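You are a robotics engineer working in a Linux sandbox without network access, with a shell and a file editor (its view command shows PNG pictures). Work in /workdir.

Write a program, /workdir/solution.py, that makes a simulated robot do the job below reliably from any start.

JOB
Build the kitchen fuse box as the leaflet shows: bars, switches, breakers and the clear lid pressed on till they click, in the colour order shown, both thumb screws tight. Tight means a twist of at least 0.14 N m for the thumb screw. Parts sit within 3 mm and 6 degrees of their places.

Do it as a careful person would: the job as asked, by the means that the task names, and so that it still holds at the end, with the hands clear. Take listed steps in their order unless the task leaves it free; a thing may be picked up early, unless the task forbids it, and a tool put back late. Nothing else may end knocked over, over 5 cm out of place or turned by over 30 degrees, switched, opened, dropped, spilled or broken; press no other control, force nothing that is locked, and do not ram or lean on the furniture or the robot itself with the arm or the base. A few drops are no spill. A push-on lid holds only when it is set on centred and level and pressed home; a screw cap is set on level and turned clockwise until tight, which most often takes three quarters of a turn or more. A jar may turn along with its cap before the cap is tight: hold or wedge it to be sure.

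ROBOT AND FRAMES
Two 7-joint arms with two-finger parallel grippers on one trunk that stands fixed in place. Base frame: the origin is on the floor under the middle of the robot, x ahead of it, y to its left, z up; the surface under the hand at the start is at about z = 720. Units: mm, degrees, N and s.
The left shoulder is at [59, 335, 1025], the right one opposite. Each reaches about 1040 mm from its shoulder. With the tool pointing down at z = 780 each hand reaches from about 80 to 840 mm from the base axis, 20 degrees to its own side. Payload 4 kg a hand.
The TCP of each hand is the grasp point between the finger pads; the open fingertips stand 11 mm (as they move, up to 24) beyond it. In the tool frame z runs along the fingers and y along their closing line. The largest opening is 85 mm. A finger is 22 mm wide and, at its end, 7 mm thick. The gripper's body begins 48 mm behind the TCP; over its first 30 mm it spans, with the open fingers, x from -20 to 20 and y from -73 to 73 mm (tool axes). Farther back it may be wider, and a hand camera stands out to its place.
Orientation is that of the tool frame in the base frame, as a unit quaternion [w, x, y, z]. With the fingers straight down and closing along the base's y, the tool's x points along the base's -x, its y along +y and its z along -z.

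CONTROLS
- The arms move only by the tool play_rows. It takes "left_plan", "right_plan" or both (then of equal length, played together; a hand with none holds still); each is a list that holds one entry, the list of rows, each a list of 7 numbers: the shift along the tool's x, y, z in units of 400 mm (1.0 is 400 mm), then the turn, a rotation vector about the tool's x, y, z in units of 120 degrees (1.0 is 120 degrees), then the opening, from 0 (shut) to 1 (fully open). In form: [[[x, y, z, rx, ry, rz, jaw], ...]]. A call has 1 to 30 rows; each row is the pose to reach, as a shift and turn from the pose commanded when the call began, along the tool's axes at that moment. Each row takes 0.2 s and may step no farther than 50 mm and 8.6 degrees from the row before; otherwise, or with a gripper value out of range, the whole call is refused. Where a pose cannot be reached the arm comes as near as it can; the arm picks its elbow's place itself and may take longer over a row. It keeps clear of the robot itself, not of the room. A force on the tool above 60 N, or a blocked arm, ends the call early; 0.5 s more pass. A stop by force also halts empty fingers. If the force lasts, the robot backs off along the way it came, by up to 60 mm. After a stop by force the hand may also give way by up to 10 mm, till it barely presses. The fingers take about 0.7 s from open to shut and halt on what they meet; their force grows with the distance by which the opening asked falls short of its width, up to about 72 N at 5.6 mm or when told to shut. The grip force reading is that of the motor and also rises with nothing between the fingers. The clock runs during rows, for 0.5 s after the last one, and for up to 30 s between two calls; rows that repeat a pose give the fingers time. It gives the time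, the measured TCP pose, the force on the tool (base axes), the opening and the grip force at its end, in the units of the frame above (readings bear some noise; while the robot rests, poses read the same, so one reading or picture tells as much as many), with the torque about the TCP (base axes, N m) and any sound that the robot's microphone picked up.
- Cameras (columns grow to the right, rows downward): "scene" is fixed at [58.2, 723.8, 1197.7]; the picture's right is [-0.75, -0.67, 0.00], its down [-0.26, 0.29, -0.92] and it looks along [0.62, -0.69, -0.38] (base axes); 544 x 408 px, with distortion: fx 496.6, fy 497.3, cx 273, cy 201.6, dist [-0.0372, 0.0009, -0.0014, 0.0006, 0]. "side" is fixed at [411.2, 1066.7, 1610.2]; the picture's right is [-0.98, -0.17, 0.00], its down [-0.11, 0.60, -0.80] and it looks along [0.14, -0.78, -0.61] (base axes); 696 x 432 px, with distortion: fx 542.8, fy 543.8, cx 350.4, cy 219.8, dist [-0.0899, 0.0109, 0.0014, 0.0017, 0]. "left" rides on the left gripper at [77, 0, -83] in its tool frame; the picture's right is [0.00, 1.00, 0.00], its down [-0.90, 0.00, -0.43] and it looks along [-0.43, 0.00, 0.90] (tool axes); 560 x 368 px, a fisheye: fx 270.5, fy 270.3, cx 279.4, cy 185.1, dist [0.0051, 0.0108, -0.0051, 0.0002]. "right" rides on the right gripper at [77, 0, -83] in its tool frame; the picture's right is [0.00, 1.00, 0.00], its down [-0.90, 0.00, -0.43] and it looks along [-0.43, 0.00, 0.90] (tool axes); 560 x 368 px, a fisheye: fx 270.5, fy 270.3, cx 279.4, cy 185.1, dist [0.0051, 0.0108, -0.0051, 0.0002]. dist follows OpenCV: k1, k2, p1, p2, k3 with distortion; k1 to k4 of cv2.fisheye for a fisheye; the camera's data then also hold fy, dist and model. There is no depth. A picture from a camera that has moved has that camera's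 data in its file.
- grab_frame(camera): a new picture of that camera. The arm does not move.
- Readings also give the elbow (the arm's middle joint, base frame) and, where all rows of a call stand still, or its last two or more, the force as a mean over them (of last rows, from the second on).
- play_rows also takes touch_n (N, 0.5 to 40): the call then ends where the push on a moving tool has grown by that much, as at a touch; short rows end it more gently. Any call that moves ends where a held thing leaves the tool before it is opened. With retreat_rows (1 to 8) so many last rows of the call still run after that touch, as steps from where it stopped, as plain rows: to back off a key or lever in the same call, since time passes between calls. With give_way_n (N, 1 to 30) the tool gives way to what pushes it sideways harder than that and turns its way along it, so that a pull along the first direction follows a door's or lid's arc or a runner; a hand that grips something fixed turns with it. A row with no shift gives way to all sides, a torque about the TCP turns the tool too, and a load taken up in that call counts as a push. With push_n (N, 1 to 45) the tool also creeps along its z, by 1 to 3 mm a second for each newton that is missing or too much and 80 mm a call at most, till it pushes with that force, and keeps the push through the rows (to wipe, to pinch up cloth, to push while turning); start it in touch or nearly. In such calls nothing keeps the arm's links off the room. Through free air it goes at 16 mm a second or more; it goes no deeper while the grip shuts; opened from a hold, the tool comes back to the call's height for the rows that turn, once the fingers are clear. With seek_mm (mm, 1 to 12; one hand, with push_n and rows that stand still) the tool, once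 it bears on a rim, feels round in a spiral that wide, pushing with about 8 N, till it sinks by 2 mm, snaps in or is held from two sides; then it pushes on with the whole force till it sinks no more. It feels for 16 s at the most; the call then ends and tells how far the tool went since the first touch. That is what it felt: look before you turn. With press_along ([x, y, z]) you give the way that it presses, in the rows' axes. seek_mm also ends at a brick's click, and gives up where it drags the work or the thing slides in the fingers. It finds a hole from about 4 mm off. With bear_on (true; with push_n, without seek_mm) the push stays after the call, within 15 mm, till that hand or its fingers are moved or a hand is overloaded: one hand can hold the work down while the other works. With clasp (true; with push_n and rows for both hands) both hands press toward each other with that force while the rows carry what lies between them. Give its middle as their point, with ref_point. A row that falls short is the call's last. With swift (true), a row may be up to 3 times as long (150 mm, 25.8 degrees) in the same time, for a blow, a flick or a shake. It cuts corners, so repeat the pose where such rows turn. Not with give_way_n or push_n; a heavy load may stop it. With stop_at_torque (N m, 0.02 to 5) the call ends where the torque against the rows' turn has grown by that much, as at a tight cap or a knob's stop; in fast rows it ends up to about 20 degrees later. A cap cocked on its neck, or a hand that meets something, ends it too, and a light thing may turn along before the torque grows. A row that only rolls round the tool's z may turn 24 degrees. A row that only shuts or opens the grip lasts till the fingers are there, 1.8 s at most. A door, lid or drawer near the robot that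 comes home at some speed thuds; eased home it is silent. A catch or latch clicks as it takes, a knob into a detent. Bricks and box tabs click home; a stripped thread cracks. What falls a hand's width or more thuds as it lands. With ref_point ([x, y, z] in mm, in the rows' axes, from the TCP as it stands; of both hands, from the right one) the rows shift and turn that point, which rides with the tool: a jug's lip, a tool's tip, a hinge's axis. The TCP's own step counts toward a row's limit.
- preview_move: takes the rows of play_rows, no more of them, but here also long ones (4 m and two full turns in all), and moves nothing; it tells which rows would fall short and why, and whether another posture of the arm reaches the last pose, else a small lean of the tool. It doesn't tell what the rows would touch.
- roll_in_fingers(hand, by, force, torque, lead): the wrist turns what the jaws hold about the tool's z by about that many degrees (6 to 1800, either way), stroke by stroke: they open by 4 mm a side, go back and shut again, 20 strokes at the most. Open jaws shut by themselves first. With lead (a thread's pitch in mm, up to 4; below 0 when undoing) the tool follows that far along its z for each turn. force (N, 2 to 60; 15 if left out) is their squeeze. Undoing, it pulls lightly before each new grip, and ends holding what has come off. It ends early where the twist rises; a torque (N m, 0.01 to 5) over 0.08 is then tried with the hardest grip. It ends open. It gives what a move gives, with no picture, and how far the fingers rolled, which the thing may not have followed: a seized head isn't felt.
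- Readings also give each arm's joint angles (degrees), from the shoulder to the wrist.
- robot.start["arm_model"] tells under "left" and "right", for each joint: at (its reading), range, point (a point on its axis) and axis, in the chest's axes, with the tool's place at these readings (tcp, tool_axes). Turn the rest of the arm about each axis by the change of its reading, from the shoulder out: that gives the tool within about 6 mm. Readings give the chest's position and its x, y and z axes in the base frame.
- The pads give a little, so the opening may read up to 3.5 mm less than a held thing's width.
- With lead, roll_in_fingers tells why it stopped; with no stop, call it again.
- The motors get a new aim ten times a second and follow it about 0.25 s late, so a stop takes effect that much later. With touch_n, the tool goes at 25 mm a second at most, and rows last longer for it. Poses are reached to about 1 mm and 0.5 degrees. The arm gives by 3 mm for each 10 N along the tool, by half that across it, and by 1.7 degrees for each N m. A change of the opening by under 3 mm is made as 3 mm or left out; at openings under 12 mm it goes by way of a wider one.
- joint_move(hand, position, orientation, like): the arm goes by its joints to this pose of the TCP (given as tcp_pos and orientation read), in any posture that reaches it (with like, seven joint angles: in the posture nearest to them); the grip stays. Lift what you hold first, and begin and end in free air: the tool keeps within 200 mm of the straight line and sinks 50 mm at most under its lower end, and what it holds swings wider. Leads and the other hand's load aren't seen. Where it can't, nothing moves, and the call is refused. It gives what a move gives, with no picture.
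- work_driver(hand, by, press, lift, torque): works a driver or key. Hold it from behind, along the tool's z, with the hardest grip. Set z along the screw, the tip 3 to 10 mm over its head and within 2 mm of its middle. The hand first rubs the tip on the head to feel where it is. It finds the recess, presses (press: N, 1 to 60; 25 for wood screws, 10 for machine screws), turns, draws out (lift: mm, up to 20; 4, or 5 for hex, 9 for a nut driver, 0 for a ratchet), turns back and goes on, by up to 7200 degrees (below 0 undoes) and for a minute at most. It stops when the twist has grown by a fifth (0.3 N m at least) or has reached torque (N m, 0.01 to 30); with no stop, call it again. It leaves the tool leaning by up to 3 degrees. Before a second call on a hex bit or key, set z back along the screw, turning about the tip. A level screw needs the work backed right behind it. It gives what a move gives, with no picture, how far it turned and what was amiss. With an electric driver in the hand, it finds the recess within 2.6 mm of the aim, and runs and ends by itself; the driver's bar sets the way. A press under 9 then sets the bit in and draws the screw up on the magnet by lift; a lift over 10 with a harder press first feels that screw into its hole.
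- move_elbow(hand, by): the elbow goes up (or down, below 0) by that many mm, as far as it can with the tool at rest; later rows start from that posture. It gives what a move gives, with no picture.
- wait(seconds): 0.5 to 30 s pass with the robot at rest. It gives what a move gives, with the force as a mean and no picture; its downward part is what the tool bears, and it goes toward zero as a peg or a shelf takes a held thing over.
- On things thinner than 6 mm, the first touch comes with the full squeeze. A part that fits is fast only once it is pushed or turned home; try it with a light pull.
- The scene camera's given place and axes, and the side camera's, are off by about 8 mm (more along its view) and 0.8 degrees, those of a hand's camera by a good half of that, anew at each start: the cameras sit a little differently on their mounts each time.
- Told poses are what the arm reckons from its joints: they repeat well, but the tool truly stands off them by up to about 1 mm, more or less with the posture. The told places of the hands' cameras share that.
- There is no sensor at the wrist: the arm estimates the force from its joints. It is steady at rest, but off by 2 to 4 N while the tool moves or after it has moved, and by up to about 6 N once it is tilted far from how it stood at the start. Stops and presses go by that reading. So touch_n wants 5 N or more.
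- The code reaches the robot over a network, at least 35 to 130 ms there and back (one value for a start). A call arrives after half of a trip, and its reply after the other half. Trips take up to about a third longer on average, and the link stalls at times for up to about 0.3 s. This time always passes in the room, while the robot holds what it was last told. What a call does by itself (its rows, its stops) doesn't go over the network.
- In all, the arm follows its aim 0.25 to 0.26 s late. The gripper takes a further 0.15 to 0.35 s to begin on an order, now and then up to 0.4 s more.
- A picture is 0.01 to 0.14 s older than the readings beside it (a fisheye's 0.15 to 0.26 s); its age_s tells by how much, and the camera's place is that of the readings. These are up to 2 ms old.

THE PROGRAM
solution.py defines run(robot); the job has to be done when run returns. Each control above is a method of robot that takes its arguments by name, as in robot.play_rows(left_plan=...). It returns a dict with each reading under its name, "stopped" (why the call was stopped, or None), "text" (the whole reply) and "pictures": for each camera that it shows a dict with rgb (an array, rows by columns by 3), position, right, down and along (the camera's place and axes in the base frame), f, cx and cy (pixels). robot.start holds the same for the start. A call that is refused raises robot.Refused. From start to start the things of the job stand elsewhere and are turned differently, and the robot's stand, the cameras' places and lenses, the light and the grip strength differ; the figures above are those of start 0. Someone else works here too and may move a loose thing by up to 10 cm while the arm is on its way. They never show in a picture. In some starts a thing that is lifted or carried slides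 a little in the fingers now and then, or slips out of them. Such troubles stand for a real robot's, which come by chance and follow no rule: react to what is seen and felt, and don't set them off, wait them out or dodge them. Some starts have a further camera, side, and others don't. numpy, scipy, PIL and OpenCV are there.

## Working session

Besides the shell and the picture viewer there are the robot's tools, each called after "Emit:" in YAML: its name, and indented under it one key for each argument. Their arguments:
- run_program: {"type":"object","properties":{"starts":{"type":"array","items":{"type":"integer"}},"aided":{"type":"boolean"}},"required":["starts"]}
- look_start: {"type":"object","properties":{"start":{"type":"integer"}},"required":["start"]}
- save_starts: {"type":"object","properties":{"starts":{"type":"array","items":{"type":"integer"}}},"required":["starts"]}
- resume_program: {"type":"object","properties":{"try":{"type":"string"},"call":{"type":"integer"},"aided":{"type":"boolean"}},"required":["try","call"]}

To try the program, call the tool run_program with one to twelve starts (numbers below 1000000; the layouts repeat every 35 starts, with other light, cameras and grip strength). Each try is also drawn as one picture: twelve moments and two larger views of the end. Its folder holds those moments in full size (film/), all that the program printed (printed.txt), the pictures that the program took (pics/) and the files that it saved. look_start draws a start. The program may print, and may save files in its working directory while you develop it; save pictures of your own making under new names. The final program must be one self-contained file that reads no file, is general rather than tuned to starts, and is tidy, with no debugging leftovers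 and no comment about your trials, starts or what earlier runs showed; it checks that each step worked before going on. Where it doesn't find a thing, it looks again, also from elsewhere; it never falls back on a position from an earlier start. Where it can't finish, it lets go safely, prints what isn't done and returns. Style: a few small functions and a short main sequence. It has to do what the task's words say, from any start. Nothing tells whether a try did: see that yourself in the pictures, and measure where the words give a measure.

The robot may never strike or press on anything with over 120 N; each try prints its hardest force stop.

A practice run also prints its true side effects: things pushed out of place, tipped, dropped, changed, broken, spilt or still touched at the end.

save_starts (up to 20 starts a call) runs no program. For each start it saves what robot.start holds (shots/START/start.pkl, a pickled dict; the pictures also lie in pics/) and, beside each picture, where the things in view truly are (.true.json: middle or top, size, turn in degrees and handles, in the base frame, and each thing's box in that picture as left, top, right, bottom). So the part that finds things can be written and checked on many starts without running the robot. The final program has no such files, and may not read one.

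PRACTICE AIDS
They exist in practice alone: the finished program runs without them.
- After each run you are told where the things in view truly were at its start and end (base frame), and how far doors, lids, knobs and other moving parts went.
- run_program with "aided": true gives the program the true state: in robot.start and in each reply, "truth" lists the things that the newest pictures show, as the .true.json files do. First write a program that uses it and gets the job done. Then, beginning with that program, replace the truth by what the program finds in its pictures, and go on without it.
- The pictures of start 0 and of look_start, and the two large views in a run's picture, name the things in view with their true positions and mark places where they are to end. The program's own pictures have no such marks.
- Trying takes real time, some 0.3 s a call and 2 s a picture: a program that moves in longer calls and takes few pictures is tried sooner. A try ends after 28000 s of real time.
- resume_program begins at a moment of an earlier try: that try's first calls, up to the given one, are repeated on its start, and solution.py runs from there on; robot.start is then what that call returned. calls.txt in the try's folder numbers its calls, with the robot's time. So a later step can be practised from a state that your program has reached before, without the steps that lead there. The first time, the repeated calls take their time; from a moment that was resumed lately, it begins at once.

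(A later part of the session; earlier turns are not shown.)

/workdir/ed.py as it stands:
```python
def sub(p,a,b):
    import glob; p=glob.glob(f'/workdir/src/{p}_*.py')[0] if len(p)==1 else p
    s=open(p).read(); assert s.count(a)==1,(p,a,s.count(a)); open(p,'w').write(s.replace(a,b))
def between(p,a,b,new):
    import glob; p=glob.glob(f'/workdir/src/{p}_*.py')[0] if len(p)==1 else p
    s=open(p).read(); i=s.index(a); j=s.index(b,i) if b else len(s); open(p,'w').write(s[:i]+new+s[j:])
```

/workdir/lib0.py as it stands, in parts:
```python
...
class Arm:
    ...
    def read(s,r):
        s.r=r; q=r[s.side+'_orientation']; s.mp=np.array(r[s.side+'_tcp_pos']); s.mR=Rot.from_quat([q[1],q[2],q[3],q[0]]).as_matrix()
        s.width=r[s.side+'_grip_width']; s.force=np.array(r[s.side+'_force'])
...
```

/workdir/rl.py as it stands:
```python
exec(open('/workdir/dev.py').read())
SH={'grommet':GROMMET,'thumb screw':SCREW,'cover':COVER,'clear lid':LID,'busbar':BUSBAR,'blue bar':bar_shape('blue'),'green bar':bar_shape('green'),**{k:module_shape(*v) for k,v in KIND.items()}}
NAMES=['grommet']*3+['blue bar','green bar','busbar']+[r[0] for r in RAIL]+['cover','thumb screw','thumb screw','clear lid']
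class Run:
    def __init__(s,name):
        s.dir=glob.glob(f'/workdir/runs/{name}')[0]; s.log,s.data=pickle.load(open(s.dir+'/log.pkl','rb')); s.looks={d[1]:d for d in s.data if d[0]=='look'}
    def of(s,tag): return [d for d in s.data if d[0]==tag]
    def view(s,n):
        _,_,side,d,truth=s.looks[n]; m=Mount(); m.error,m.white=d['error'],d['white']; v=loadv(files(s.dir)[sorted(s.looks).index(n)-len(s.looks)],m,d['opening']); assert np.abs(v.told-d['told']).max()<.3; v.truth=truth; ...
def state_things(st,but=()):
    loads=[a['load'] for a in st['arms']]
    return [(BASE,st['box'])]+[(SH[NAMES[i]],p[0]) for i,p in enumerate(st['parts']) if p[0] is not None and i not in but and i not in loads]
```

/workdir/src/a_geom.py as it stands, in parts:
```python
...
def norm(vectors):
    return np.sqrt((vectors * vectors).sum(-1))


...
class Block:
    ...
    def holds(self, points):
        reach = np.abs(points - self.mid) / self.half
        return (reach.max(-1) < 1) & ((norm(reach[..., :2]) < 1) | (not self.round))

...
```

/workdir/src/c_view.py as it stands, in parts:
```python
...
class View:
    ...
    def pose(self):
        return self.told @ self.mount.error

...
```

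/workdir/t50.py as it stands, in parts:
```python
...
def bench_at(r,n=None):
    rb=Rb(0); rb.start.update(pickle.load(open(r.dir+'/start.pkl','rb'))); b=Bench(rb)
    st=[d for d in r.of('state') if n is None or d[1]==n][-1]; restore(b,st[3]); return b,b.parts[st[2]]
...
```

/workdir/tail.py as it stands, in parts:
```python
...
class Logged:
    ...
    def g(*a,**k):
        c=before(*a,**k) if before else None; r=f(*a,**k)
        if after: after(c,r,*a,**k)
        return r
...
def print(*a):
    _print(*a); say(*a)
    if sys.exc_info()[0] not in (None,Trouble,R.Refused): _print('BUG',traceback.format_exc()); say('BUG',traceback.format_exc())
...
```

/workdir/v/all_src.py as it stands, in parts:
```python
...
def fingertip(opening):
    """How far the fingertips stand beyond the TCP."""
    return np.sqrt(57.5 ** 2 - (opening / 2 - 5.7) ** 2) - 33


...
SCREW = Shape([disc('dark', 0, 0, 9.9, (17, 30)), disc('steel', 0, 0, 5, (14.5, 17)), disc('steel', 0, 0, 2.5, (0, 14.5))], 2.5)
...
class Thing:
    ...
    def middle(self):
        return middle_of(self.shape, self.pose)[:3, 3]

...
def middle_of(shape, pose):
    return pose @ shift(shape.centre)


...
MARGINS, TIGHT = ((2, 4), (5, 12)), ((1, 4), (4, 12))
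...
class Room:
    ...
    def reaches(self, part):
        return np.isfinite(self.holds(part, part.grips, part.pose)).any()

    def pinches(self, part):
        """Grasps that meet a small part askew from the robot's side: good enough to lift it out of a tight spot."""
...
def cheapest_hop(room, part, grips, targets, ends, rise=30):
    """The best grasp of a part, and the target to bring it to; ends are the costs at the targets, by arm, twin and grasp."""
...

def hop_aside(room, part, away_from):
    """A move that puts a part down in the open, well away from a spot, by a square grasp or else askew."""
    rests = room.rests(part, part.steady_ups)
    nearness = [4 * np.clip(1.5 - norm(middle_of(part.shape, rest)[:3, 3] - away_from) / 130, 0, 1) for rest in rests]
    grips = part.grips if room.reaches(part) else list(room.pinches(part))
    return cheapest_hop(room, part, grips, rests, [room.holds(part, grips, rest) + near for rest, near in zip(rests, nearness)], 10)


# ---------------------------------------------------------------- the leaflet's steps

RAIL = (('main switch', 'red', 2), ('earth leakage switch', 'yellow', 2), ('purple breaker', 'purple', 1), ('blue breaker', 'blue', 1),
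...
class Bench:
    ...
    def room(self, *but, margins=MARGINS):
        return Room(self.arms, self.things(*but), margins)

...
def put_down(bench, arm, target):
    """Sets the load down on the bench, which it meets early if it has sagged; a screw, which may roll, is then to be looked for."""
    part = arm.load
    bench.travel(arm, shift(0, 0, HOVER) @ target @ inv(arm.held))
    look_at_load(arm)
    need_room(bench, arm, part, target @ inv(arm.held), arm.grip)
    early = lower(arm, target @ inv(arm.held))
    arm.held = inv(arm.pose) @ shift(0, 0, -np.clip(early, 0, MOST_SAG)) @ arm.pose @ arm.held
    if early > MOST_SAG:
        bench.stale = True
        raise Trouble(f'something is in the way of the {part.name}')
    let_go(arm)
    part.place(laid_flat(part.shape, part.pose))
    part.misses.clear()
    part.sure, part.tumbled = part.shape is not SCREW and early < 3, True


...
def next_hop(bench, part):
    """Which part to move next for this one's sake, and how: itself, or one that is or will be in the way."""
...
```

```bash
cd /workdir && awk '/FITTED cover/{c=1} c{print} /HOP clear/{exit}' runs/034_start203/dev.txt | grep -v 'swiftTrue\|\. joint' | cut -c1-185 | sed 's/ r[0-9]*\]/]/; s/ M \[.*//' | head -60
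```

```text
[753 t1370] FITTED cover
[753 t1370] search thumb screw [ 821.5 -157.2  729.9] up[ 1. -0. -0.] yaw0
[779 t1419]   found [ 821.  -157.2  729.9] up[ 1. -0. -0.] yaw0 0.00 
[779 t1419] HOP thumb screw [ 821.  -157.2  729.9] up[ 1. -0. -0.] yaw0 right w33 lean 19>5 cost 3.6 to [ 600.  -356.   741.9] up [ 1.  -0.3  0. ]
[782 t1440]   sight thumb screw [ 1.   0.1 -0.2 -0.   0.   0.8] [0.51, 0.51] 
[787 t1448]    . play_  [ 826.2 -165.3  850.4] F [-1.1  0.7  1.2]
[787 t1448] Trouble: the thumb screw has slipped out of the fingers
[787 t1448] search thumb screw [ 820.8 -161.4  826.4] up[ 1. -0.  0.] yaw0
[810 t1493]   found [ 789.5 -121.9  741.9] up[1. 0. 0.] yaw-125 0.00 
[810 t1493] search thumb screw [ 789.5 -121.9  741.9] up[1. 0. 0.] yaw-125
[833 t1537]   found [ 790.4 -120.   735.3] up[ 1.  -0.2  0. ] yaw-132 0.00 
[833 t1537] Trouble: the thumb screw cannot be grasped
[833 t1537] search thumb screw [ 790.4 -120.   735.3] up[ 1.  -0.2  0. ] yaw-132
[844 t1564]   found [ 795.9 -126.4  747. ] up[ 0.  0. -1.] yaw-20 0.00 
[844 t1564] HOP thumb screw [ 795.9 -126.4  747. ] up[ 0.  0. -1.] yaw-20 right w20 lean 30>60 cost 15.4 to [ 600.  -264.   741.9] up [ 0. -1.  0.]
[849 t1585]   sight thumb screw [ 0.2  0.1 -0.1  0.   0.1 -0.2] [0.46, 0.46] 
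[857 t1600]   load [-0.2 -0.3  1.1 -0.1  0.2  0.1] 0.40 w20.0 g[-0.9 -0.   0.5] 
[861 t1606] search thumb screw [ 599.9 -263.4  741.9] up[ 0. -1. -0.] yaw162
[875 t1634]   found [ 600.5 -262.4  741.9] up[ 1. -0. -0.] yaw-150 0.00 
[875 t1634] HOP thumb screw [ 600.5 -262.4  741.9] up[ 1. -0. -0.] yaw-150 right w20 lean 30>60 cost 4.9 to [643.2 -94.4 795.8] up [0. 0. 1.]
[880 t1646]   sight thumb screw [ 0.  -0.1 -0.7  0.   0.  -0.5] [0.66, 0.61] 
[888 t1661]   load [-0.8 -0.3 -0.3  0.  -3.   0. ] 0.39 w19.6 g[-0.9 -0.   0.5] 
[888 t1661]   box [-0.21, 0.36, -0.49, -0.08, -0.19, -0.05] [0.52, 0.52]
[888 t1661] Trouble: the hand has no room with the thumb screw
[892 t1669]   load [-0.2  0.2 -0.1 -0.  -1.7 -0. ] 0.40 w19.6 g[0.5 0.  0.9] 
[896 t1676] search thumb screw [ 600.5 -355.8  741.9] up[ 0. -1.  0.] yaw47
[913 t1711]   found [ 601.  -353.9  741.9] up[ 0. -1. -0.] yaw-68 0.00 
[913 t1711] HOP thumb screw [ 601.  -353.9  741.9] up[ 0. -1. -0.] yaw-68 right w20 lean 30>60 cost 4.9 to [643.2 -94.4 795.8] up [0. 0. 1.]
[917 t1717]   sight thumb screw [ 0.5 -0.4 -0.8 -0.   0.   2.1] [0.65, 0.66] 
[927 t1736]   load [-0.9 -0.3 -0.4  0.  -3.3 -0. ] 0.31 w19.6 g[-0.9  0.   0.5] 
[927 t1736]   box [-0.09, 0.82, -0.39, -0.1, -0.2, -0.07] [0.51, 0.51]
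[927 t1736] Trouble: the hand has no room with the thumb screw
[933 t1746]   load [ 0.3 -0.   0.6  0.   1.6  0. ] 0.38 w19.6 g[0.4 0.  0.9] 
[993 t1829] stock True [('leaflet', array([970.1, -85.5, 850.5])), ('clutter', array([707.2,  10.6, 732. ])), ('cloth', array([ 615. , -543. ,  782.5]))] 
      thumb screw [ 601.1 -355.2  741.9] up[-0. -1. -0.] yaw164 0.00
      thumb screw [553.4 -74.2 747. ] up[0. 0. 1.] yaw-131 0.00
      clear lid [533.9 288.9 746. ] up[-0. -0.  1.] yaw-102 0.00
[993 t1829] search thumb screw [ 601.1 -355.2  741.9] up[-0. -1. -0.] yaw164
[1008 t1864]   found [ 600.4 -355.7  741.9] up[ 0. -1. -0.] yaw-103 0.00 
[1008 t1864] HOP thumb screw [ 600.4 -355.7  741.9] up[ 0. -1. -0.] yaw-103 right w20 lean 30>60 cost 4.9 to [643.2 -94.4 795.8] up [0. 0. 1.]
[1012 t1872]   sight thumb screw [ 0.3 -0.2 -0.6 -0.   0.   1.2] [0.58, 0.58] 
[1022 t1890]   load [ 0.1 -0.5  0.4  0.   0.  -0. ] 0.42 w19.6 g[-0.9 -0.   0.5] 
[1022 t1890]   box [-0.05, 0.45, -0.43, -0.11, -0.17, -0.1] [0.52, 0.52]
[1026 t1893]   load [-0.1 -0.2  0.2  0.   0.  -0. ] 0.41 w19.6 g[-0.9 -0.   0.5] 
[1026 t1893]   box [-0.12, 0.29, -0.48, -0.1, -0.18, -0.13] [0.51, 0.51]
[1028 t1898]    . play_ touch6 [ 643.5 -115.   817.2] F [-0.8  3.   0.5]
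[1028 t1898]   in at [-0.4 -0.3  6.3 -0.1  0.3 -0.1] release 4.7
[1035 t1905]   box [0.1, 0.38, -0.56, 0.01, -0.17, -0.07] [0.49, 0.49]
[1035 t1905]   sight thumb screw [-0.4  1.4  1.  -0.1 -0.3  0.1] [0.89, 0.83, 0.89] 
[1035 t1905]   check [1.8 0.4]
[1041 t1913]   box [0.16, -0.3, -1.8, -0.08, -0.24, 0.03] [0.56, 0.56]
[1119 t2074] FITTED thumb screw
[1119 t2074] HOP thumb screw [553.4 -74.2 747. ] up[0. 0. 1.] yaw-131 left w20 lean 15>15 cost 0.6 to [771.2 115.6 795.8] up [0. 0. 1.]
[1125 t2086]   sight thumb screw [  0.7   0.3  -0.3  -0.    0.  -30.1] [0.68, 0.69] 
[1135 t2103]   load [-0.8 -0.   2.4  0.1  1.6  0. ] 0.49 w20.0 g[-0.3  0.   1. ] 
[1135 t2103]   box [0.9, 0.34, -1.0, 0.1, -0.12, -0.17] [0.51, 0.5]
[1139 t2108]   load [-0.1  0.1  1.5  0.   3.   0. ] 0.59 w20.0 g[-0.2  0.   1. ] 
[1139 t2108]   box [0.92, 0.29, -1.22, 0.12, -0.08, -0.19] [0.53, 0.52]
[1141 t2113]    . play_ touch6 [772.9 113.9 826.7] F [-2.7 -0.3 -3.2]
[1141 t2113]   in at [-0.5  0.7  3.3 -0.1 -0.1  0.2] release 4.7
```

```bash
cd /workdir && cat dev.py | head -20; cat > t77.py <<'E'
exec(open('t50.py').read().split("if __name__")[0])
r=Run('034_start202')
for n in (177,189,202,265,393):
    b,p=bench_at(r,n); room=b.room(p,margins=TIGHT); t=time.time()
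    gs=list(room.pinches(p)); print(n,p.middle.round(1),p.pose[2,:3].round(2),room.reaches(p),[(g.width,len(g.tools)) for g in gs if len(g.tools)],round(time.time()-t,1))
    h=hop_aside(room,p,p.middle)
    if h: T=h.start@h.grasp; print('   ',h.arm.side,h.grip.width,round(h.cost,1),'y',T[:3,1].round(2),'z',T[:3,2].round(2),T[:3,3].round(1))
E
OMP_NUM_THREADS=1 timeout 500 python3 t77.py
```

```text
import os,glob,json,pickle,sys,time
import numpy as np, cv2
def source(): return ''.join(open(f).read() for f in sorted(glob.glob('/workdir/'+os.environ.get('SRC','src')+'/*.py')))
exec(compile(source(),'all_src','exec'),globals())
open('/workdir/v/all_src.py','w').write(source())
def files(run): return [f for f in sorted(glob.glob(f'{run}/pics/*.png'),key=lambda f:int(f.split('/')[-1].split('_')[0])) if '/000_' not in f]
def loadv(f,mount=None,opening=85.2):
    p=json.load(open(f.replace('.png','.json'))); p['rgb']=cv2.imread(f)[...,::-1].copy()
    v=View(p,mount or Mount(),opening); v.name=f; return v
def rundir(s): return glob.glob(f'/workdir/runs/00[6-9]_start{s}')[0]
def truth(s):
    th={}
    for f in glob.glob(f'/workdir/shots/{s}/pics/*.true.json'):
        for t in json.load(open(f))['things']: th[(t['name'],tuple(t['centre']))]=t
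    return list(th.values())
def y0of(s): return [t for t in truth(s) if t['name']=='busbar'][0]['centre'][1]-20
def survey(s,cal=True):
    M={k:Mount() for k in('left','right')}
    if cal:
        for k,e in pickle.load(open('/workdir/v/mounts.pkl','rb'))[s].items(): M[k].error=e
177 [794.6  11.7 773.7] [ 0.1 -0.4 -0.9] True [(np.int64(30), 20), (np.int64(33), 20), (np.int64(36), 20), (np.int64(39), 20), (np.int64(42), 20), (np.int64(45), 20)] 6.5
189 [791.9  10.7 776.7] [ 0.2 -0.7 -0.7] True [(np.int64(18), 2), (np.int64(30), 20), (np.int64(33), 20), (np.int64(36), 20), (np.int64(39), 20), (np.int64(42), 20), (np.int64(45), 20)] 4.9
202 [792.3  11.  776.7] [ 0.1 -0.7 -0.7] True [(np.int64(15), 1), (np.int64(18), 2), (np.int64(30), 20), (np.int64(33), 20), (np.int64(36), 20), (np.int64(39), 20), (np.int64(42), 20), (np.int64(45), 20)] 6.1
265 [792.2  11.  777.7] [ 0.2 -0.7 -0.7] True [(np.int64(15), 1), (np.int64(18), 1), (np.int64(30), 20), (np.int64(33), 20), (np.int64(36), 20), (np.int64(39), 20), (np.int64(42), 20), (np.int64(45), 20)] 6.9
393 [792.7  10.1 775.4] [-0.2 -0.7 -0.7] False [(np.int64(30), 20), (np.int64(33), 20), (np.int64(36), 20), (np.int64(39), 20), (np.int64(42), 20), (np.int64(45), 20)] 6.3
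```

```bash
cd /workdir && python3 - <<'E'
from ed import *
between('h','def hop_aside(room, part, away_from):',None,'''def hop_aside(room, part, away_from):
    """A move that puts a part down in the open, well away from a spot: by a square grasp or else askew, on a steady side or else as it is."""
    for askew in (False, True):
        grips = list(room.pinches(part)) if askew else part.grips
        for ups in (part.steady_ups, [part.pose[2, :3]]) if grips else ():
            rests = room.rests(part, ups)
            nearness = [4 * np.clip(1.5 - norm(middle_of(part.shape, rest)[:3, 3] - away_from) / 130, 0, 1) for rest in rests]
            if hop := cheapest_hop(room, part, grips, rests, [room.holds(part, grips, rest) + near for rest, near in zip(rests, nearness)], 10):
                return hop
''')
sub('k','''    """Sets the load down on the bench, which it meets early if it has sagged; a screw, which may roll, is then to be looked for."""''','''    """Sets the load down on the bench, which it meets early if it has sagged; what may roll or topple is then to be looked for."""''')
sub('k','''    part.sure, part.tumbled = part.shape is not SCREW and early < 3, True''','''    part.sure, part.tumbled = part.shape is not SCREW and early < 3 and np.abs(part.pose[2, :3]).max() > 0.98, True''')
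E
cat > t77.py <<'E'
exec(open('t50.py').read().split("if __name__")[0])
for name,ns in (('034_start202',(177,189,202,265,393)),('034_start203',(833,))):
  r=Run(name)
  for n in ns:
    b,p=bench_at(r,n); t=time.time()
    try: m,h=next_hop(b,p)
    except Trouble as e: print(n,e,round(time.time()-t)); continue
    T=h.start@h.grasp; print(n,m.name,p.pose[2,:3].round(1),h.arm.side,h.grip.width,round(h.cost,1),'y',T[:3,1].round(2),'z',T[:3,2].round(2),'tip',(T[:3,3]+T[:3,2]*fingertip(h.grip.width)).round(1),'to',h.target[:3,3].round(),h.target[2,:3].round(1),round(time.time()-t))
E
OMP_NUM_THREADS=1 timeout 500 python3 t77.py; cat runs/034_start202/calls.txt | sed -n '140,150p;170,176p' | cut -c1-120
```

```text
177 grommet [ 0.1 -0.4 -0.9] left 31.8 5.6 y [ 0.  -0.9  0.4] z [ 0.2 -0.4 -0.9] tip [805.2  14.1 778.3] to [ 574. -294.  765.] [-0.1  0.4 -0.9] 8
189 grommet [ 0.2 -0.7 -0.7] right 28.8 7.4 y [-0.2 -0.7 -0.7] z [ 0.2  0.7 -0.7] tip [797.2   2.6 783.6] to [ 579. -307.  764.] [-0.2  0.7 -0.7] 12
202 grommet [ 0.2 -0.7 -0.7] left 45 3.8 y [-0.3 -0.9  0.1] z [ 0.3 -0.2 -0.9] tip [798.7   8.5 770.9] to [ 575. -290.  764.] [ 0.2 -0.7 -0.7] 20
265 grommet [ 0.2 -0.7 -0.7] right 28.8 7.6 y [-0.2 -0.7 -0.7] z [ 0.2  0.7 -0.7] tip [797.3   2.9 784.7] to [ 580. -289.  764.] [-0.2  0.7 -0.7] 12
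393 grommet [-0.2 -0.7 -0.7] right 45 5.0 y [-0.  -1.  -0.1] z [ 0.4  0.1 -0.9] tip [805.4  10.  772.5] to [ 575. -310.  764.] [-0.2 -0.7 -0.7] 20
833 the thumb screw cannot be grasped 28
140 280.5 s play_rows
141 282.1 s play_rows
142 283.7 s play_rows
143 284.9 s play_rows
144 286.1 s play_rows
145 287.1 s play_rows
146 287.9 s play_rows
147 289.1 s play_rows
148 289.3 s grab_frame
149 290.6 s play_rows
150 295.5 s play_rows
170 340.2 s play_rows
171 341.4 s play_rows
172 341.6 s grab_frame
173 346.6 s play_rows
174 348.1 s play_rows
175 350.8 s joint_move
176 352.2 s play_rows
```

```bash
cd /workdir && ls && cat mk.sh && wc -l src/*.py && ls runs | tail -30
```

```text
005_start0_ba.pkl
011_start0_ba.pkl
ba.py
blur.py
crop.py
dev.py
dimfit.py
e1.py
e10.py
e2.py
e3.py
e4.py
e9.py
ed.py
ends.py
exp_common.py
exp_t.py
geo.py
lg.sh
lg2.sh
lib0.py
marks.py
meas.py
mk.sh
mock.py
mont.py
o2.py
o3.py
o4.py
o5.py
ortho.py
p1.py
p2.py
p3.py
p4.py
p5.py
pics
rl.py
runs
shots
solution.py
src
src_ctx10
src_ctx11
src_ctx12
src_ctx13
src_ctx7
src_ctx8
src_ctx9
src_t40
start0
summ.py
t1.py
t10.py
t11.py
t12.py
t13.py
t14.py
t15.py
t16.py
t17.py
t18.py
t19.py
t2.py
t20.py
t21.py
t22.py
t23.py
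t24.py
t25.py
t26.py
t27.py
t28.py
t29.py
t3.py
t30.py
t31.py
t32.py
t33.py
t34.py
t35.py
t36.py
t37.py
t38.py
t39.py
t4.py
t40.py
t41.py
t42.py
t43.py
t44.py
t45.py
t46.py
t47.py
t48.py
t49.py
t5.py
t50.py
t51.py
t52.py
t53.py
t54.py
t55.py
t56.py
t57.py
t58.py
t59.py
t6.py
t60.py
t61.py
t62.py
t63.py
t64.py
t65.py
t66.py
t67.py
t68.py
t69.py
t7.py
t70.py
t71.py
t72.py
t73.py
t74.py
t75.py
t76.py
t77.py
t8.py
t9.py
tail.py
v
#!/bin/bash
# mk.sh 'OPT.update(...)' -> solution.py with dev tail ; mk.sh final -> plain
cd /workdir
if [ "$1" = final ]; then cat src/*.py > solution.py; else (cat src/*.py; python3 -c "import sys;print(open('tail.py').read().replace('#OPTS',sys.argv[1]))" "$1") > solution.py; fi
python3 -c "import ast;ast.parse(open('/workdir/solution.py').read())" && wc -l solution.py
  181 src/a_geom.py
   96 src/b_parts.py
  172 src/c_view.py
   59 src/d_kin.py
  106 src/e_arm.py
  334 src/f_bench.py
  198 src/h_plan.py
   95 src/i_kit.py
  213 src/j_world.py
  264 src/k_skills.py
   73 src/l_main.py
 1791 total
030_start176
030_start177
030_start178
030_start179
031_start157
032_start159
033_start180
033_start181
033_start182
033_start183
033_start184
033_start185
033_start186
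033_start187
033_start188
033_start189
033_start190
033_start191
034_start192
034_start193
034_start194
034_start195
034_start196
034_start197
034_start198
034_start199
034_start200
034_start201
034_start202
034_start203
```

```bash
cd /workdir && cp -r src src_ctx14 && ./mk.sh "pass" && (OMP_NUM_THREADS=1 timeout 500 python3 mock.py 0 2>&1 | tail -8); cat src/k_skills.py src/l_main.py
```

```text
1898 solution.py
  hop green breaker right 940 27
  hop blank module right 973 27
  hop cover left 1007 27
  hop thumb screw right 1041 27
  hop thumb screw left 1221 28
  hop clear lid left 1406 29
The fuse box is built.
0 sim 1451 calls 823 pics 109 swings 30 cpu 58


# ---------------------------------------------------------------- handling parts

HOVER, GIVE, LIFTS, MOST_SAG = 33, 0.72, (3, 3, 8), 9
TAPS = sorted(itertools.product(np.arange(-5, 6), (0, 0.8, -0.8, 1.6, -1.6)), key=lambda tap: np.hypot(tap[0], 2.7 * tap[1]))[:33]
SLIDES = np.array(sorted(itertools.product(range(-10, 11), [0], range(-10, 11), [0], np.linspace(-12, 12, 17), [0]), key=np.linalg.norm))
THREAD_PITCH, STROKE, STALL_TWIST, SQUEEZE = 0.8, 8, 0.3, 33
QUARTER_OVER = shift(GROMMET.centre) @ turn(X, 90) @ shift(-GROMMET.centre)


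def need_room(bench, arm, part, tool, width):
    nearby = np.array([shift(x, y, 2) @ tool for x, y in itertools.product((-2, 0, 2), repeat=2)])
    if np.isinf(Room([arm], bench.things(part), TIGHT).costs(nearby, round(width), 0)).all():
        raise Trouble(f'the hand has no room with the {part.name}')


def lower(arm, tool, height=0, **options):
    """Feels its way down to a height over a tool pose; returns how far short of that it met something."""
    column = arm.column(tool, arm.pose[2, 3] - tool[2, 3], height, along_pads=not arm.load)
    arm.move(column[0], still=1, **options)
    arm.move(*column[1:], step=5, touch_n=8)
    return arm.pose[2, 3] - column[-1, 2, 3]


def withdraw(arm):
    arm.move(*arm.column(arm.pose, 0, 30, along_pads=True)[1:], step=10)


def grasp_on(arm, part, grip):
    """Shuts the fingers on a part; where it is not as wide as expected, lets go and backs off."""
    arm.move(jaw=0, still=1)
    if abs(arm.width - grip.width) > grip.leeway:
        crosswise = part.shape is GROMMET and abs(arm.width + grip.width - np.ptp(GROMMET.corners, 0)[1:].sum()) < 1.5
        arm.move(jaw=grip.width + PLAY, still=1)
        withdraw(arm)
        if not crosswise:
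            part.misses[grip.width] += 1
            part.lose('was not grasped as planned')
        part.place(laid_flat(GROMMET, part.pose @ QUARTER_OVER))
        part.tumbled = True
        raise Trouble('the grommet lies a quarter turn from how it seemed')


def pick(bench, part, hop):
    """Grasps a part where the hand's camera shows it, and lifts it."""
    arm, grasp = hop.arm, inv(part.pose) @ hop.start @ hop.grasp
    bench.travel(arm, shift(0, 0, 45) @ part.pose @ grasp)
    bench.sight(part, arm.look(), [part.pose])
    tool = part.pose @ grasp
    need_room(bench, arm, part, tool, hop.grip.width)
    if lower(arm, tool, jaw=hop.grip.width + PLAY) > 3:
        bench.stale = True
        part.misses[hop.grip.width] += 1
        withdraw(arm)
        part.lose('is not free for the fingers')
    miss = (inv(tool) @ arm.pose)[:3, 3]
    grasp_on(arm, part, hop.grip)
    arm.load, arm.held, arm.grip, part.handled = part, shift(-miss * (1, 0, 1)) @ inv(hop.grasp), float(arm.width), True
    withdraw(arm)


def let_go(arm):
    arm.unload()
    arm.move(jaw=arm.grip + PLAY, still=1)
    withdraw(arm)


def look_at_load(arm):
    """Takes a picture and corrects by it how the load sits in the fingers, where it may have slid."""
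    view, shape = arm.look(), arm.load.shape
    pads = view.tool @ shift(0, 0, fingertip(arm.grip) - 10)
    poses = twisted(view.tool @ arm.held, pads, SLIDES)
    pose = poses[(edge_marks(view, shape, poses) - 0.03 * norm(SLIDES * (1, 1, 1, 1, 0.5, 1))).argmax()]
    arm.held = inv(view.tool) @ fit(shape, pose, [view], (), (0.6, 0.6, 0.6, 0.5, 0.8, 0.5), pads, (2, 1.2, 0.8), STEADY)[0]
    return view


def put_down(bench, arm, target):
    """Sets the load down on the bench, which it meets early if it has sagged; what may roll or topple is then to be looked for."""
    part = arm.load
    bench.travel(arm, shift(0, 0, HOVER) @ target @ inv(arm.held))
    look_at_load(arm)
    need_room(bench, arm, part, target @ inv(arm.held), arm.grip)
    early = lower(arm, target @ inv(arm.held))
    arm.held = inv(arm.pose) @ shift(0, 0, -np.clip(early, 0, MOST_SAG)) @ arm.pose @ arm.held
    if early > MOST_SAG:
        bench.stale = True
        raise Trouble(f'something is in the way of the {part.name}')
    let_go(arm)
    part.place(laid_flat(part.shape, part.pose))
    part.misses.clear()
    part.sure, part.tumbled = part.shape is not SCREW and early < 3 and np.abs(part.pose[2, :3]).max() > 0.98, True


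def set_aside(bench, arm):
    """Puts the load down somewhere else: on a steady side if the grasp allows, else as it is held."""
    part, room, now = arm.load, Room([arm], bench.things()), arm.pose @ arm.held
    for ups, on_table in itertools.product((part.steady_ups, [now[2, :3]]), (False, True)):
        rests = np.array([rest @ twin for rest in room.rests(part, ups, on_table) for twin in part.twins]).reshape(-1, 4, 4)
        costs = room.costs(rests @ inv(arm.held), round(arm.grip))[0] + 3 * (norm((rests - now)[:, :2, 3]) < 60)
        if np.isfinite(costs).any():
            put_down(bench, arm, rests[costs.argmin()])
            part.sure = False
            return
    raise Trouble(f'there is no place for the {part.name}')


def empty_hand(bench, arm):
    """Sets the load aside or, at the worst, lowers it on to whatever is below it."""
    for _ in range(3):
        if arm.load:
            attempt(set_aside, bench, arm)
    if part := arm.load:
        lower(arm, shift(0, 0, TABLE - carry(arm.pose @ arm.held, part.shape.corners)[:, 2].min()) @ arm.pose)
        let_go(arm)
        part.lose('had to be let go where it was')


def tell_way_up(bench, grommet):
    """Looks along a standing grommet: the corners of its core lie high between those of the flanges if the groove is below."""
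    over = QUARTER_OVER @ QUARTER_OVER
    grommet.place(grommet.pose if grommet.pose[2, 2] > 0 else grommet.pose @ over)
    tools = grommet.pose @ grommet.twins @ turn(Z, 90) @ shift(35, 0, 55) @ DOWN
    costs = Room(bench.arms, []).costs(tools, FULL_OPENING)
    arm, side = np.unravel_index(costs.argmin(), costs.shape)
    bench.travel(bench.arms[arm], tools[side])
    view = bench.arms[arm].look()
    bench.sight(grommet, view, [grommet.pose])
    middle = middle_of(GROMMET, grommet.pose)
    near = np.sign((view.pose - middle)[:3, 3] @ middle[:3, 1])
    corners = [block.mid * X + block.half * (0, end * near, up) for end, up in ((1, -1), (1, 1), (-1, 1)) for block in GROMMET.blocks]
    gaps, _, slopes = trace(view, carry(middle, np.array(corners)), np.tile(middle[:3, 0], (9, 1)), 2.5)
    rises = (gaps / slopes[:, 2]).reshape(3, 3) @ (-0.5, -0.5, 1)
    grommet.place(grommet.pose if np.median(rises) > 0 else grommet.pose @ over)
    grommet.tumbled = False


def confirm_way_round(arm, view):
    """Makes sure by its colours that a module is not held back to front; as shadows can mislead, it is doubted only once."""
    part, poses = arm.load, (view.tool @ arm.held, view.tool @ arm.held @ turn(Z, 180))
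    if part.snaps and len(part.twins) == 1 and not part.doubted:
        right, wrong = (colour_mark(colour_tests(part.shape, pose, [view], []), pose) for pose in poses)
        if wrong > right + 0.1:
            arm.held, part.doubted = arm.held @ turn(Z, 180), True
            raise Trouble(f'the {part.name} seems to be held back to front')


def aim(bench, arm, seat):
    """The tool pose that brings the load on to its seat, by one picture of both."""
    view = look_at_load(arm)
    confirm_way_round(arm, view)
    return bench.box_in(view, (arm.load.shape, view.tool @ arm.held)) @ seat @ inv(arm.held)


def feel_in(arm, tool, release):
    """Lowers the load on to its seat, tapping round the aim, mostly along the pads, until it is in its guides."""
    height, across = arm.pose[2, 3] - tool[2, 3], unit(tool[:3, 1] * (1, 1, 0))
    for (along, aside), lift in zip(TAPS, itertools.cycle(LIFTS)):
        spot = shift(along * np.cross(across, Z) + aside * across) @ tool
        arm.move(shift(0, 0, height - arm.pose[2, 3] + tool[2, 3]) @ arm.pose, shift(0, 0, height) @ spot)
        arm.move(shift(0, 0, release - 1) @ spot, step=3, touch_n=6)
        height = arm.pose[2, 3] - tool[2, 3]
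        if height < arm.load.entry or arm.snapped:
            return height
        height = max(height + lift, arm.load.entry + 4)
    raise Trouble(f'the {arm.load.name} does not go in')


def press_home(arm, part):
    """Presses a part down, harder each time, until it clicks, then eases off; the push leans back as the arm's own leans out."""
    way = unit(0.2 * unit((arm.kinematics.shoulder - arm.pose[:3, 3]) * (1, 1, 0)) - Z)
    for force in (25, 35, 45, 45):
        arm.move(still=8, push_n=force, press_along=(way @ arm.pose[:3, :3]).tolist())
        if arm.snapped:
            break
    arm.move(shift(GIVE * min(arm.force @ way, 0) * way) @ arm.pose)
    if not arm.snapped:
        raise Trouble(f'the {part.name} does not click')


def press_again(arm, lid):
    """Presses with the shut fingertips on the middle of a lid that has popped up from its seat."""
    top = lid.middle + LID.centre[2] * Z
    lower(arm, shift(top - carry(arm.pose, fingertip(0) * Z[None])[0]) @ arm.pose, jaw=0)
    press_home(arm, lid)
    withdraw(arm)


def insert(bench, part, hop):
    """Puts the part that has been picked in its place in the box and lets go."""
    arm, seat, hop.arm.snapped = hop.arm, inv(bench.base.pose) @ hop.target, False
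    release, seat[2, 3] = seat[2, 3] - part.seat[2, 3], part.seat[2, 3]
    bench.travel(arm, shift(0, part.sidestep, HOVER) @ bench.base.pose @ seat @ inv(arm.held))
    tool = aim(bench, arm, seat)
    need_room(bench, arm, part, shift(0, 0, release) @ bench.base.pose @ seat @ inv(arm.held), arm.grip)
    lower(arm, shift(0, part.sidestep, 0) @ tool, HOVER)
    arm.move(still=2)
    part.try_in(hop.grip)
    left = feel_in(arm, aim(bench, arm, seat), release) - release
    if part.snaps:
        press_home(arm, part)
    elif left > 1.5:
        arm.move(shift(0, 0, -left) @ arm.pose, step=3, touch_n=12)
    let_go(arm)
    part.sure = False
    bench.travel(arm, arm.pose)
    if part.shape is LID and not arm.snapped:
        press_again(arm, part)
    if not part.snaps:
        check(bench, arm, part)
    elif arm.snapped:
        part.fit_in(bench.base.pose)
    else:
        part.lose('has popped out again')


def check(bench, arm, part):
    """Looks at a part that has just been put in."""
    view = arm.look()
    box = bench.box_in(view)
    bench.sight(part, view, [box @ part.seat, part.pose], (1.5, 1.5, 2, 2, 2, 2), 0.5)
    sunk = max((box @ part.seat - part.pose)[2, 3], 0)
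    part.place(shift(0, 0, sunk) @ bench.base.pose @ inv(box) @ part.pose)
    part.sure = True


def turn_knob(arm, stroke, width):
    """Turns a knob on, stroke by stroke; tells whether it came to stall the fingers again and again.

    The squeeze is kept where the fingers would slip before the thread is strained.
    The arm's torque reading is rough, so a stall counts only among others, and the less the earlier it comes.
    """
    bite, stalls = 6, 0
    for count in range(50):
        arm.move(arm.pose, *stroke[1:], jaw=width - bite, stop_at_torque=STALL_TWIST, swift=True)
        gripped, done = arm.width > width - 3, norm(apart(stroke, arm.pose)[:, 3:]).argmin()
        stalls = stalls + 1 if 'torque' in arm.stopped else max(stalls - 0.5, 0)
        bite = np.clip(bite + (SQUEEZE - arm.squeeze) / 10, 3, 7.7)
        arm.move(arm.pose, *stroke[:max(done, 1)][::-1], jaw=width + PLAY + 2, swift=True)
        arm.move(stroke[0])
        if not gripped or stalls >= max(5, 28 - count):
            return gripped
    return False


def tighten(bench, screw):
    """Turns a screw that stands in its hole down until it puts up twice the twist that is asked for."""
    grip, count = screw.grips[0], len(screw.twins)
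    costs = bench.room(screw).holds(screw, [grip], bench.base.pose @ screw.seat, 40)
    costs = np.max([np.roll(costs, k, 1) for k in range(STROKE)], 0) + grip.costs
    if not np.isfinite(costs).any():
        raise Trouble('there is no room to turn the screw')
    arm, twin, grasp = np.unravel_index(costs.argmin(), costs.shape)
    arm, angles = bench.arms[arm], (twin - np.arange(STROKE)) * 360 / count
    rises = THREAD_PITCH * (angles - angles[-1]) / 360
    stroke = np.array([shift(0, 0, rise) @ screw.seat @ turn(Z, angle) @ grip.tools[grasp] for rise, angle in zip(rises, angles)])
    bench.travel(arm, shift(0, 0, 45) @ bench.base.pose @ stroke[0], *bench.base.pose @ stroke)
    stroke = bench.box_in(arm.look()) @ stroke
    tight = lower(arm, stroke[0], jaw=grip.width + PLAY + 2) < 3 and turn_knob(arm, stroke, grip.width)
    withdraw(arm)
    if not tight:
        screw.lose('does not get tight')
    screw.fit_in(bench.base.pose)


# ---------------------------------------------------------------- the job

def next_hop(bench, part):
    """Which part to move next for this one's sake, and how: itself, or one that is or will be in the way."""
    box, room = bench.base.pose, bench.room(part)
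    others = [other for other in bench.loose() if other is not part and other.pose is not None]
    others.sort(key=lambda other: norm(other.middle - part.middle))
    for other in others if part.shape is COVER else ():
        x, y, _ = carry(inv(box), other.middle[None])[0] / BASE.high
        if x > -1 and abs(y) < (1.32 if x > 1 else 1) and (hop := hop_aside(bench.room(other, margins=TIGHT), other, box[:3, 3])):
            return other, hop
    seats = [shift(0, 0, height) @ box @ part.seat for height in part.releases]
    if hop := hop_towards(room, part, part.shape is GROMMET and part.tumbled and room.rests(part, [Z]) or seats):
        return part, hop
    near = [] if room.reaches(part) else [other for other in others if norm(other.middle - part.middle) < 170]
    for count, other in enumerate(near, 1):
        if bench.room(part, *near[:count]).reaches(part) and (hop := hop_aside(bench.room(other), other, part.middle)):
            return other, hop
    if hop := hop_aside(bench.room(part, margins=TIGHT), part, part.middle):
        return part, hop
    part.lose('cannot be grasped')


def advance(bench, part):
    """Takes the next step towards fitting a part."""
    for arm in bench.arms:
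        if arm.load:
            return empty_hand(bench, arm)
    if bench.stale:
        return bench.look_over()
    for other in bench.loose():
        if not other.sure and (other.handled or other is part):
            return bench.search(other)
    seat = bench.base.pose @ part.seat
    distance, angle = part.offset(seat)
    if angle < 6 and distance < 3 and not part.snaps and part.shape is not SCREW:
        return part.fit_in(bench.base.pose)
    if part.shape is SCREW and distance < part.entry and angle < 15:
        return tighten(bench, part)
    if part.shape is GROMMET and part.tumbled and abs(part.pose[2, 2]) > 0.9:
        return tell_way_up(bench, part)
    mover, hop = next_hop(bench, part)
    if not mover.sure:
        return bench.search(mover)
    pick(bench, mover, hop)
    if norm((hop.target - seat)[:2, 3]) < 1:
        return insert(bench, mover, hop)
    put_down(bench, hop.arm, hop.target)


def fit_part(bench, part):
    """Keeps at one part until it is in or has given too much trouble; repeated trouble calls for a new look over the bench."""
    steps = troubles = 0
    while not part.fitted and steps < 60 and troubles < 20:
        steps += 1
        if not attempt(advance, bench, part):
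            troubles += 1
            bench.stale |= troubles % 4 == 0
    return part.fitted


def run(robot):
    bench = Bench(robot)
    if attempt(bench.survey) or attempt(bench.survey):
        for part in bench.parts:
            if not fit_part(bench, part):
                break
    for arm in bench.arms:
        attempt(empty_hand, bench, arm)
        attempt(bench.park, arm)
    print('Not done: ' + ', '.join(part.name for part in bench.loose()) if bench.loose() else 'The fuse box is built.')
```

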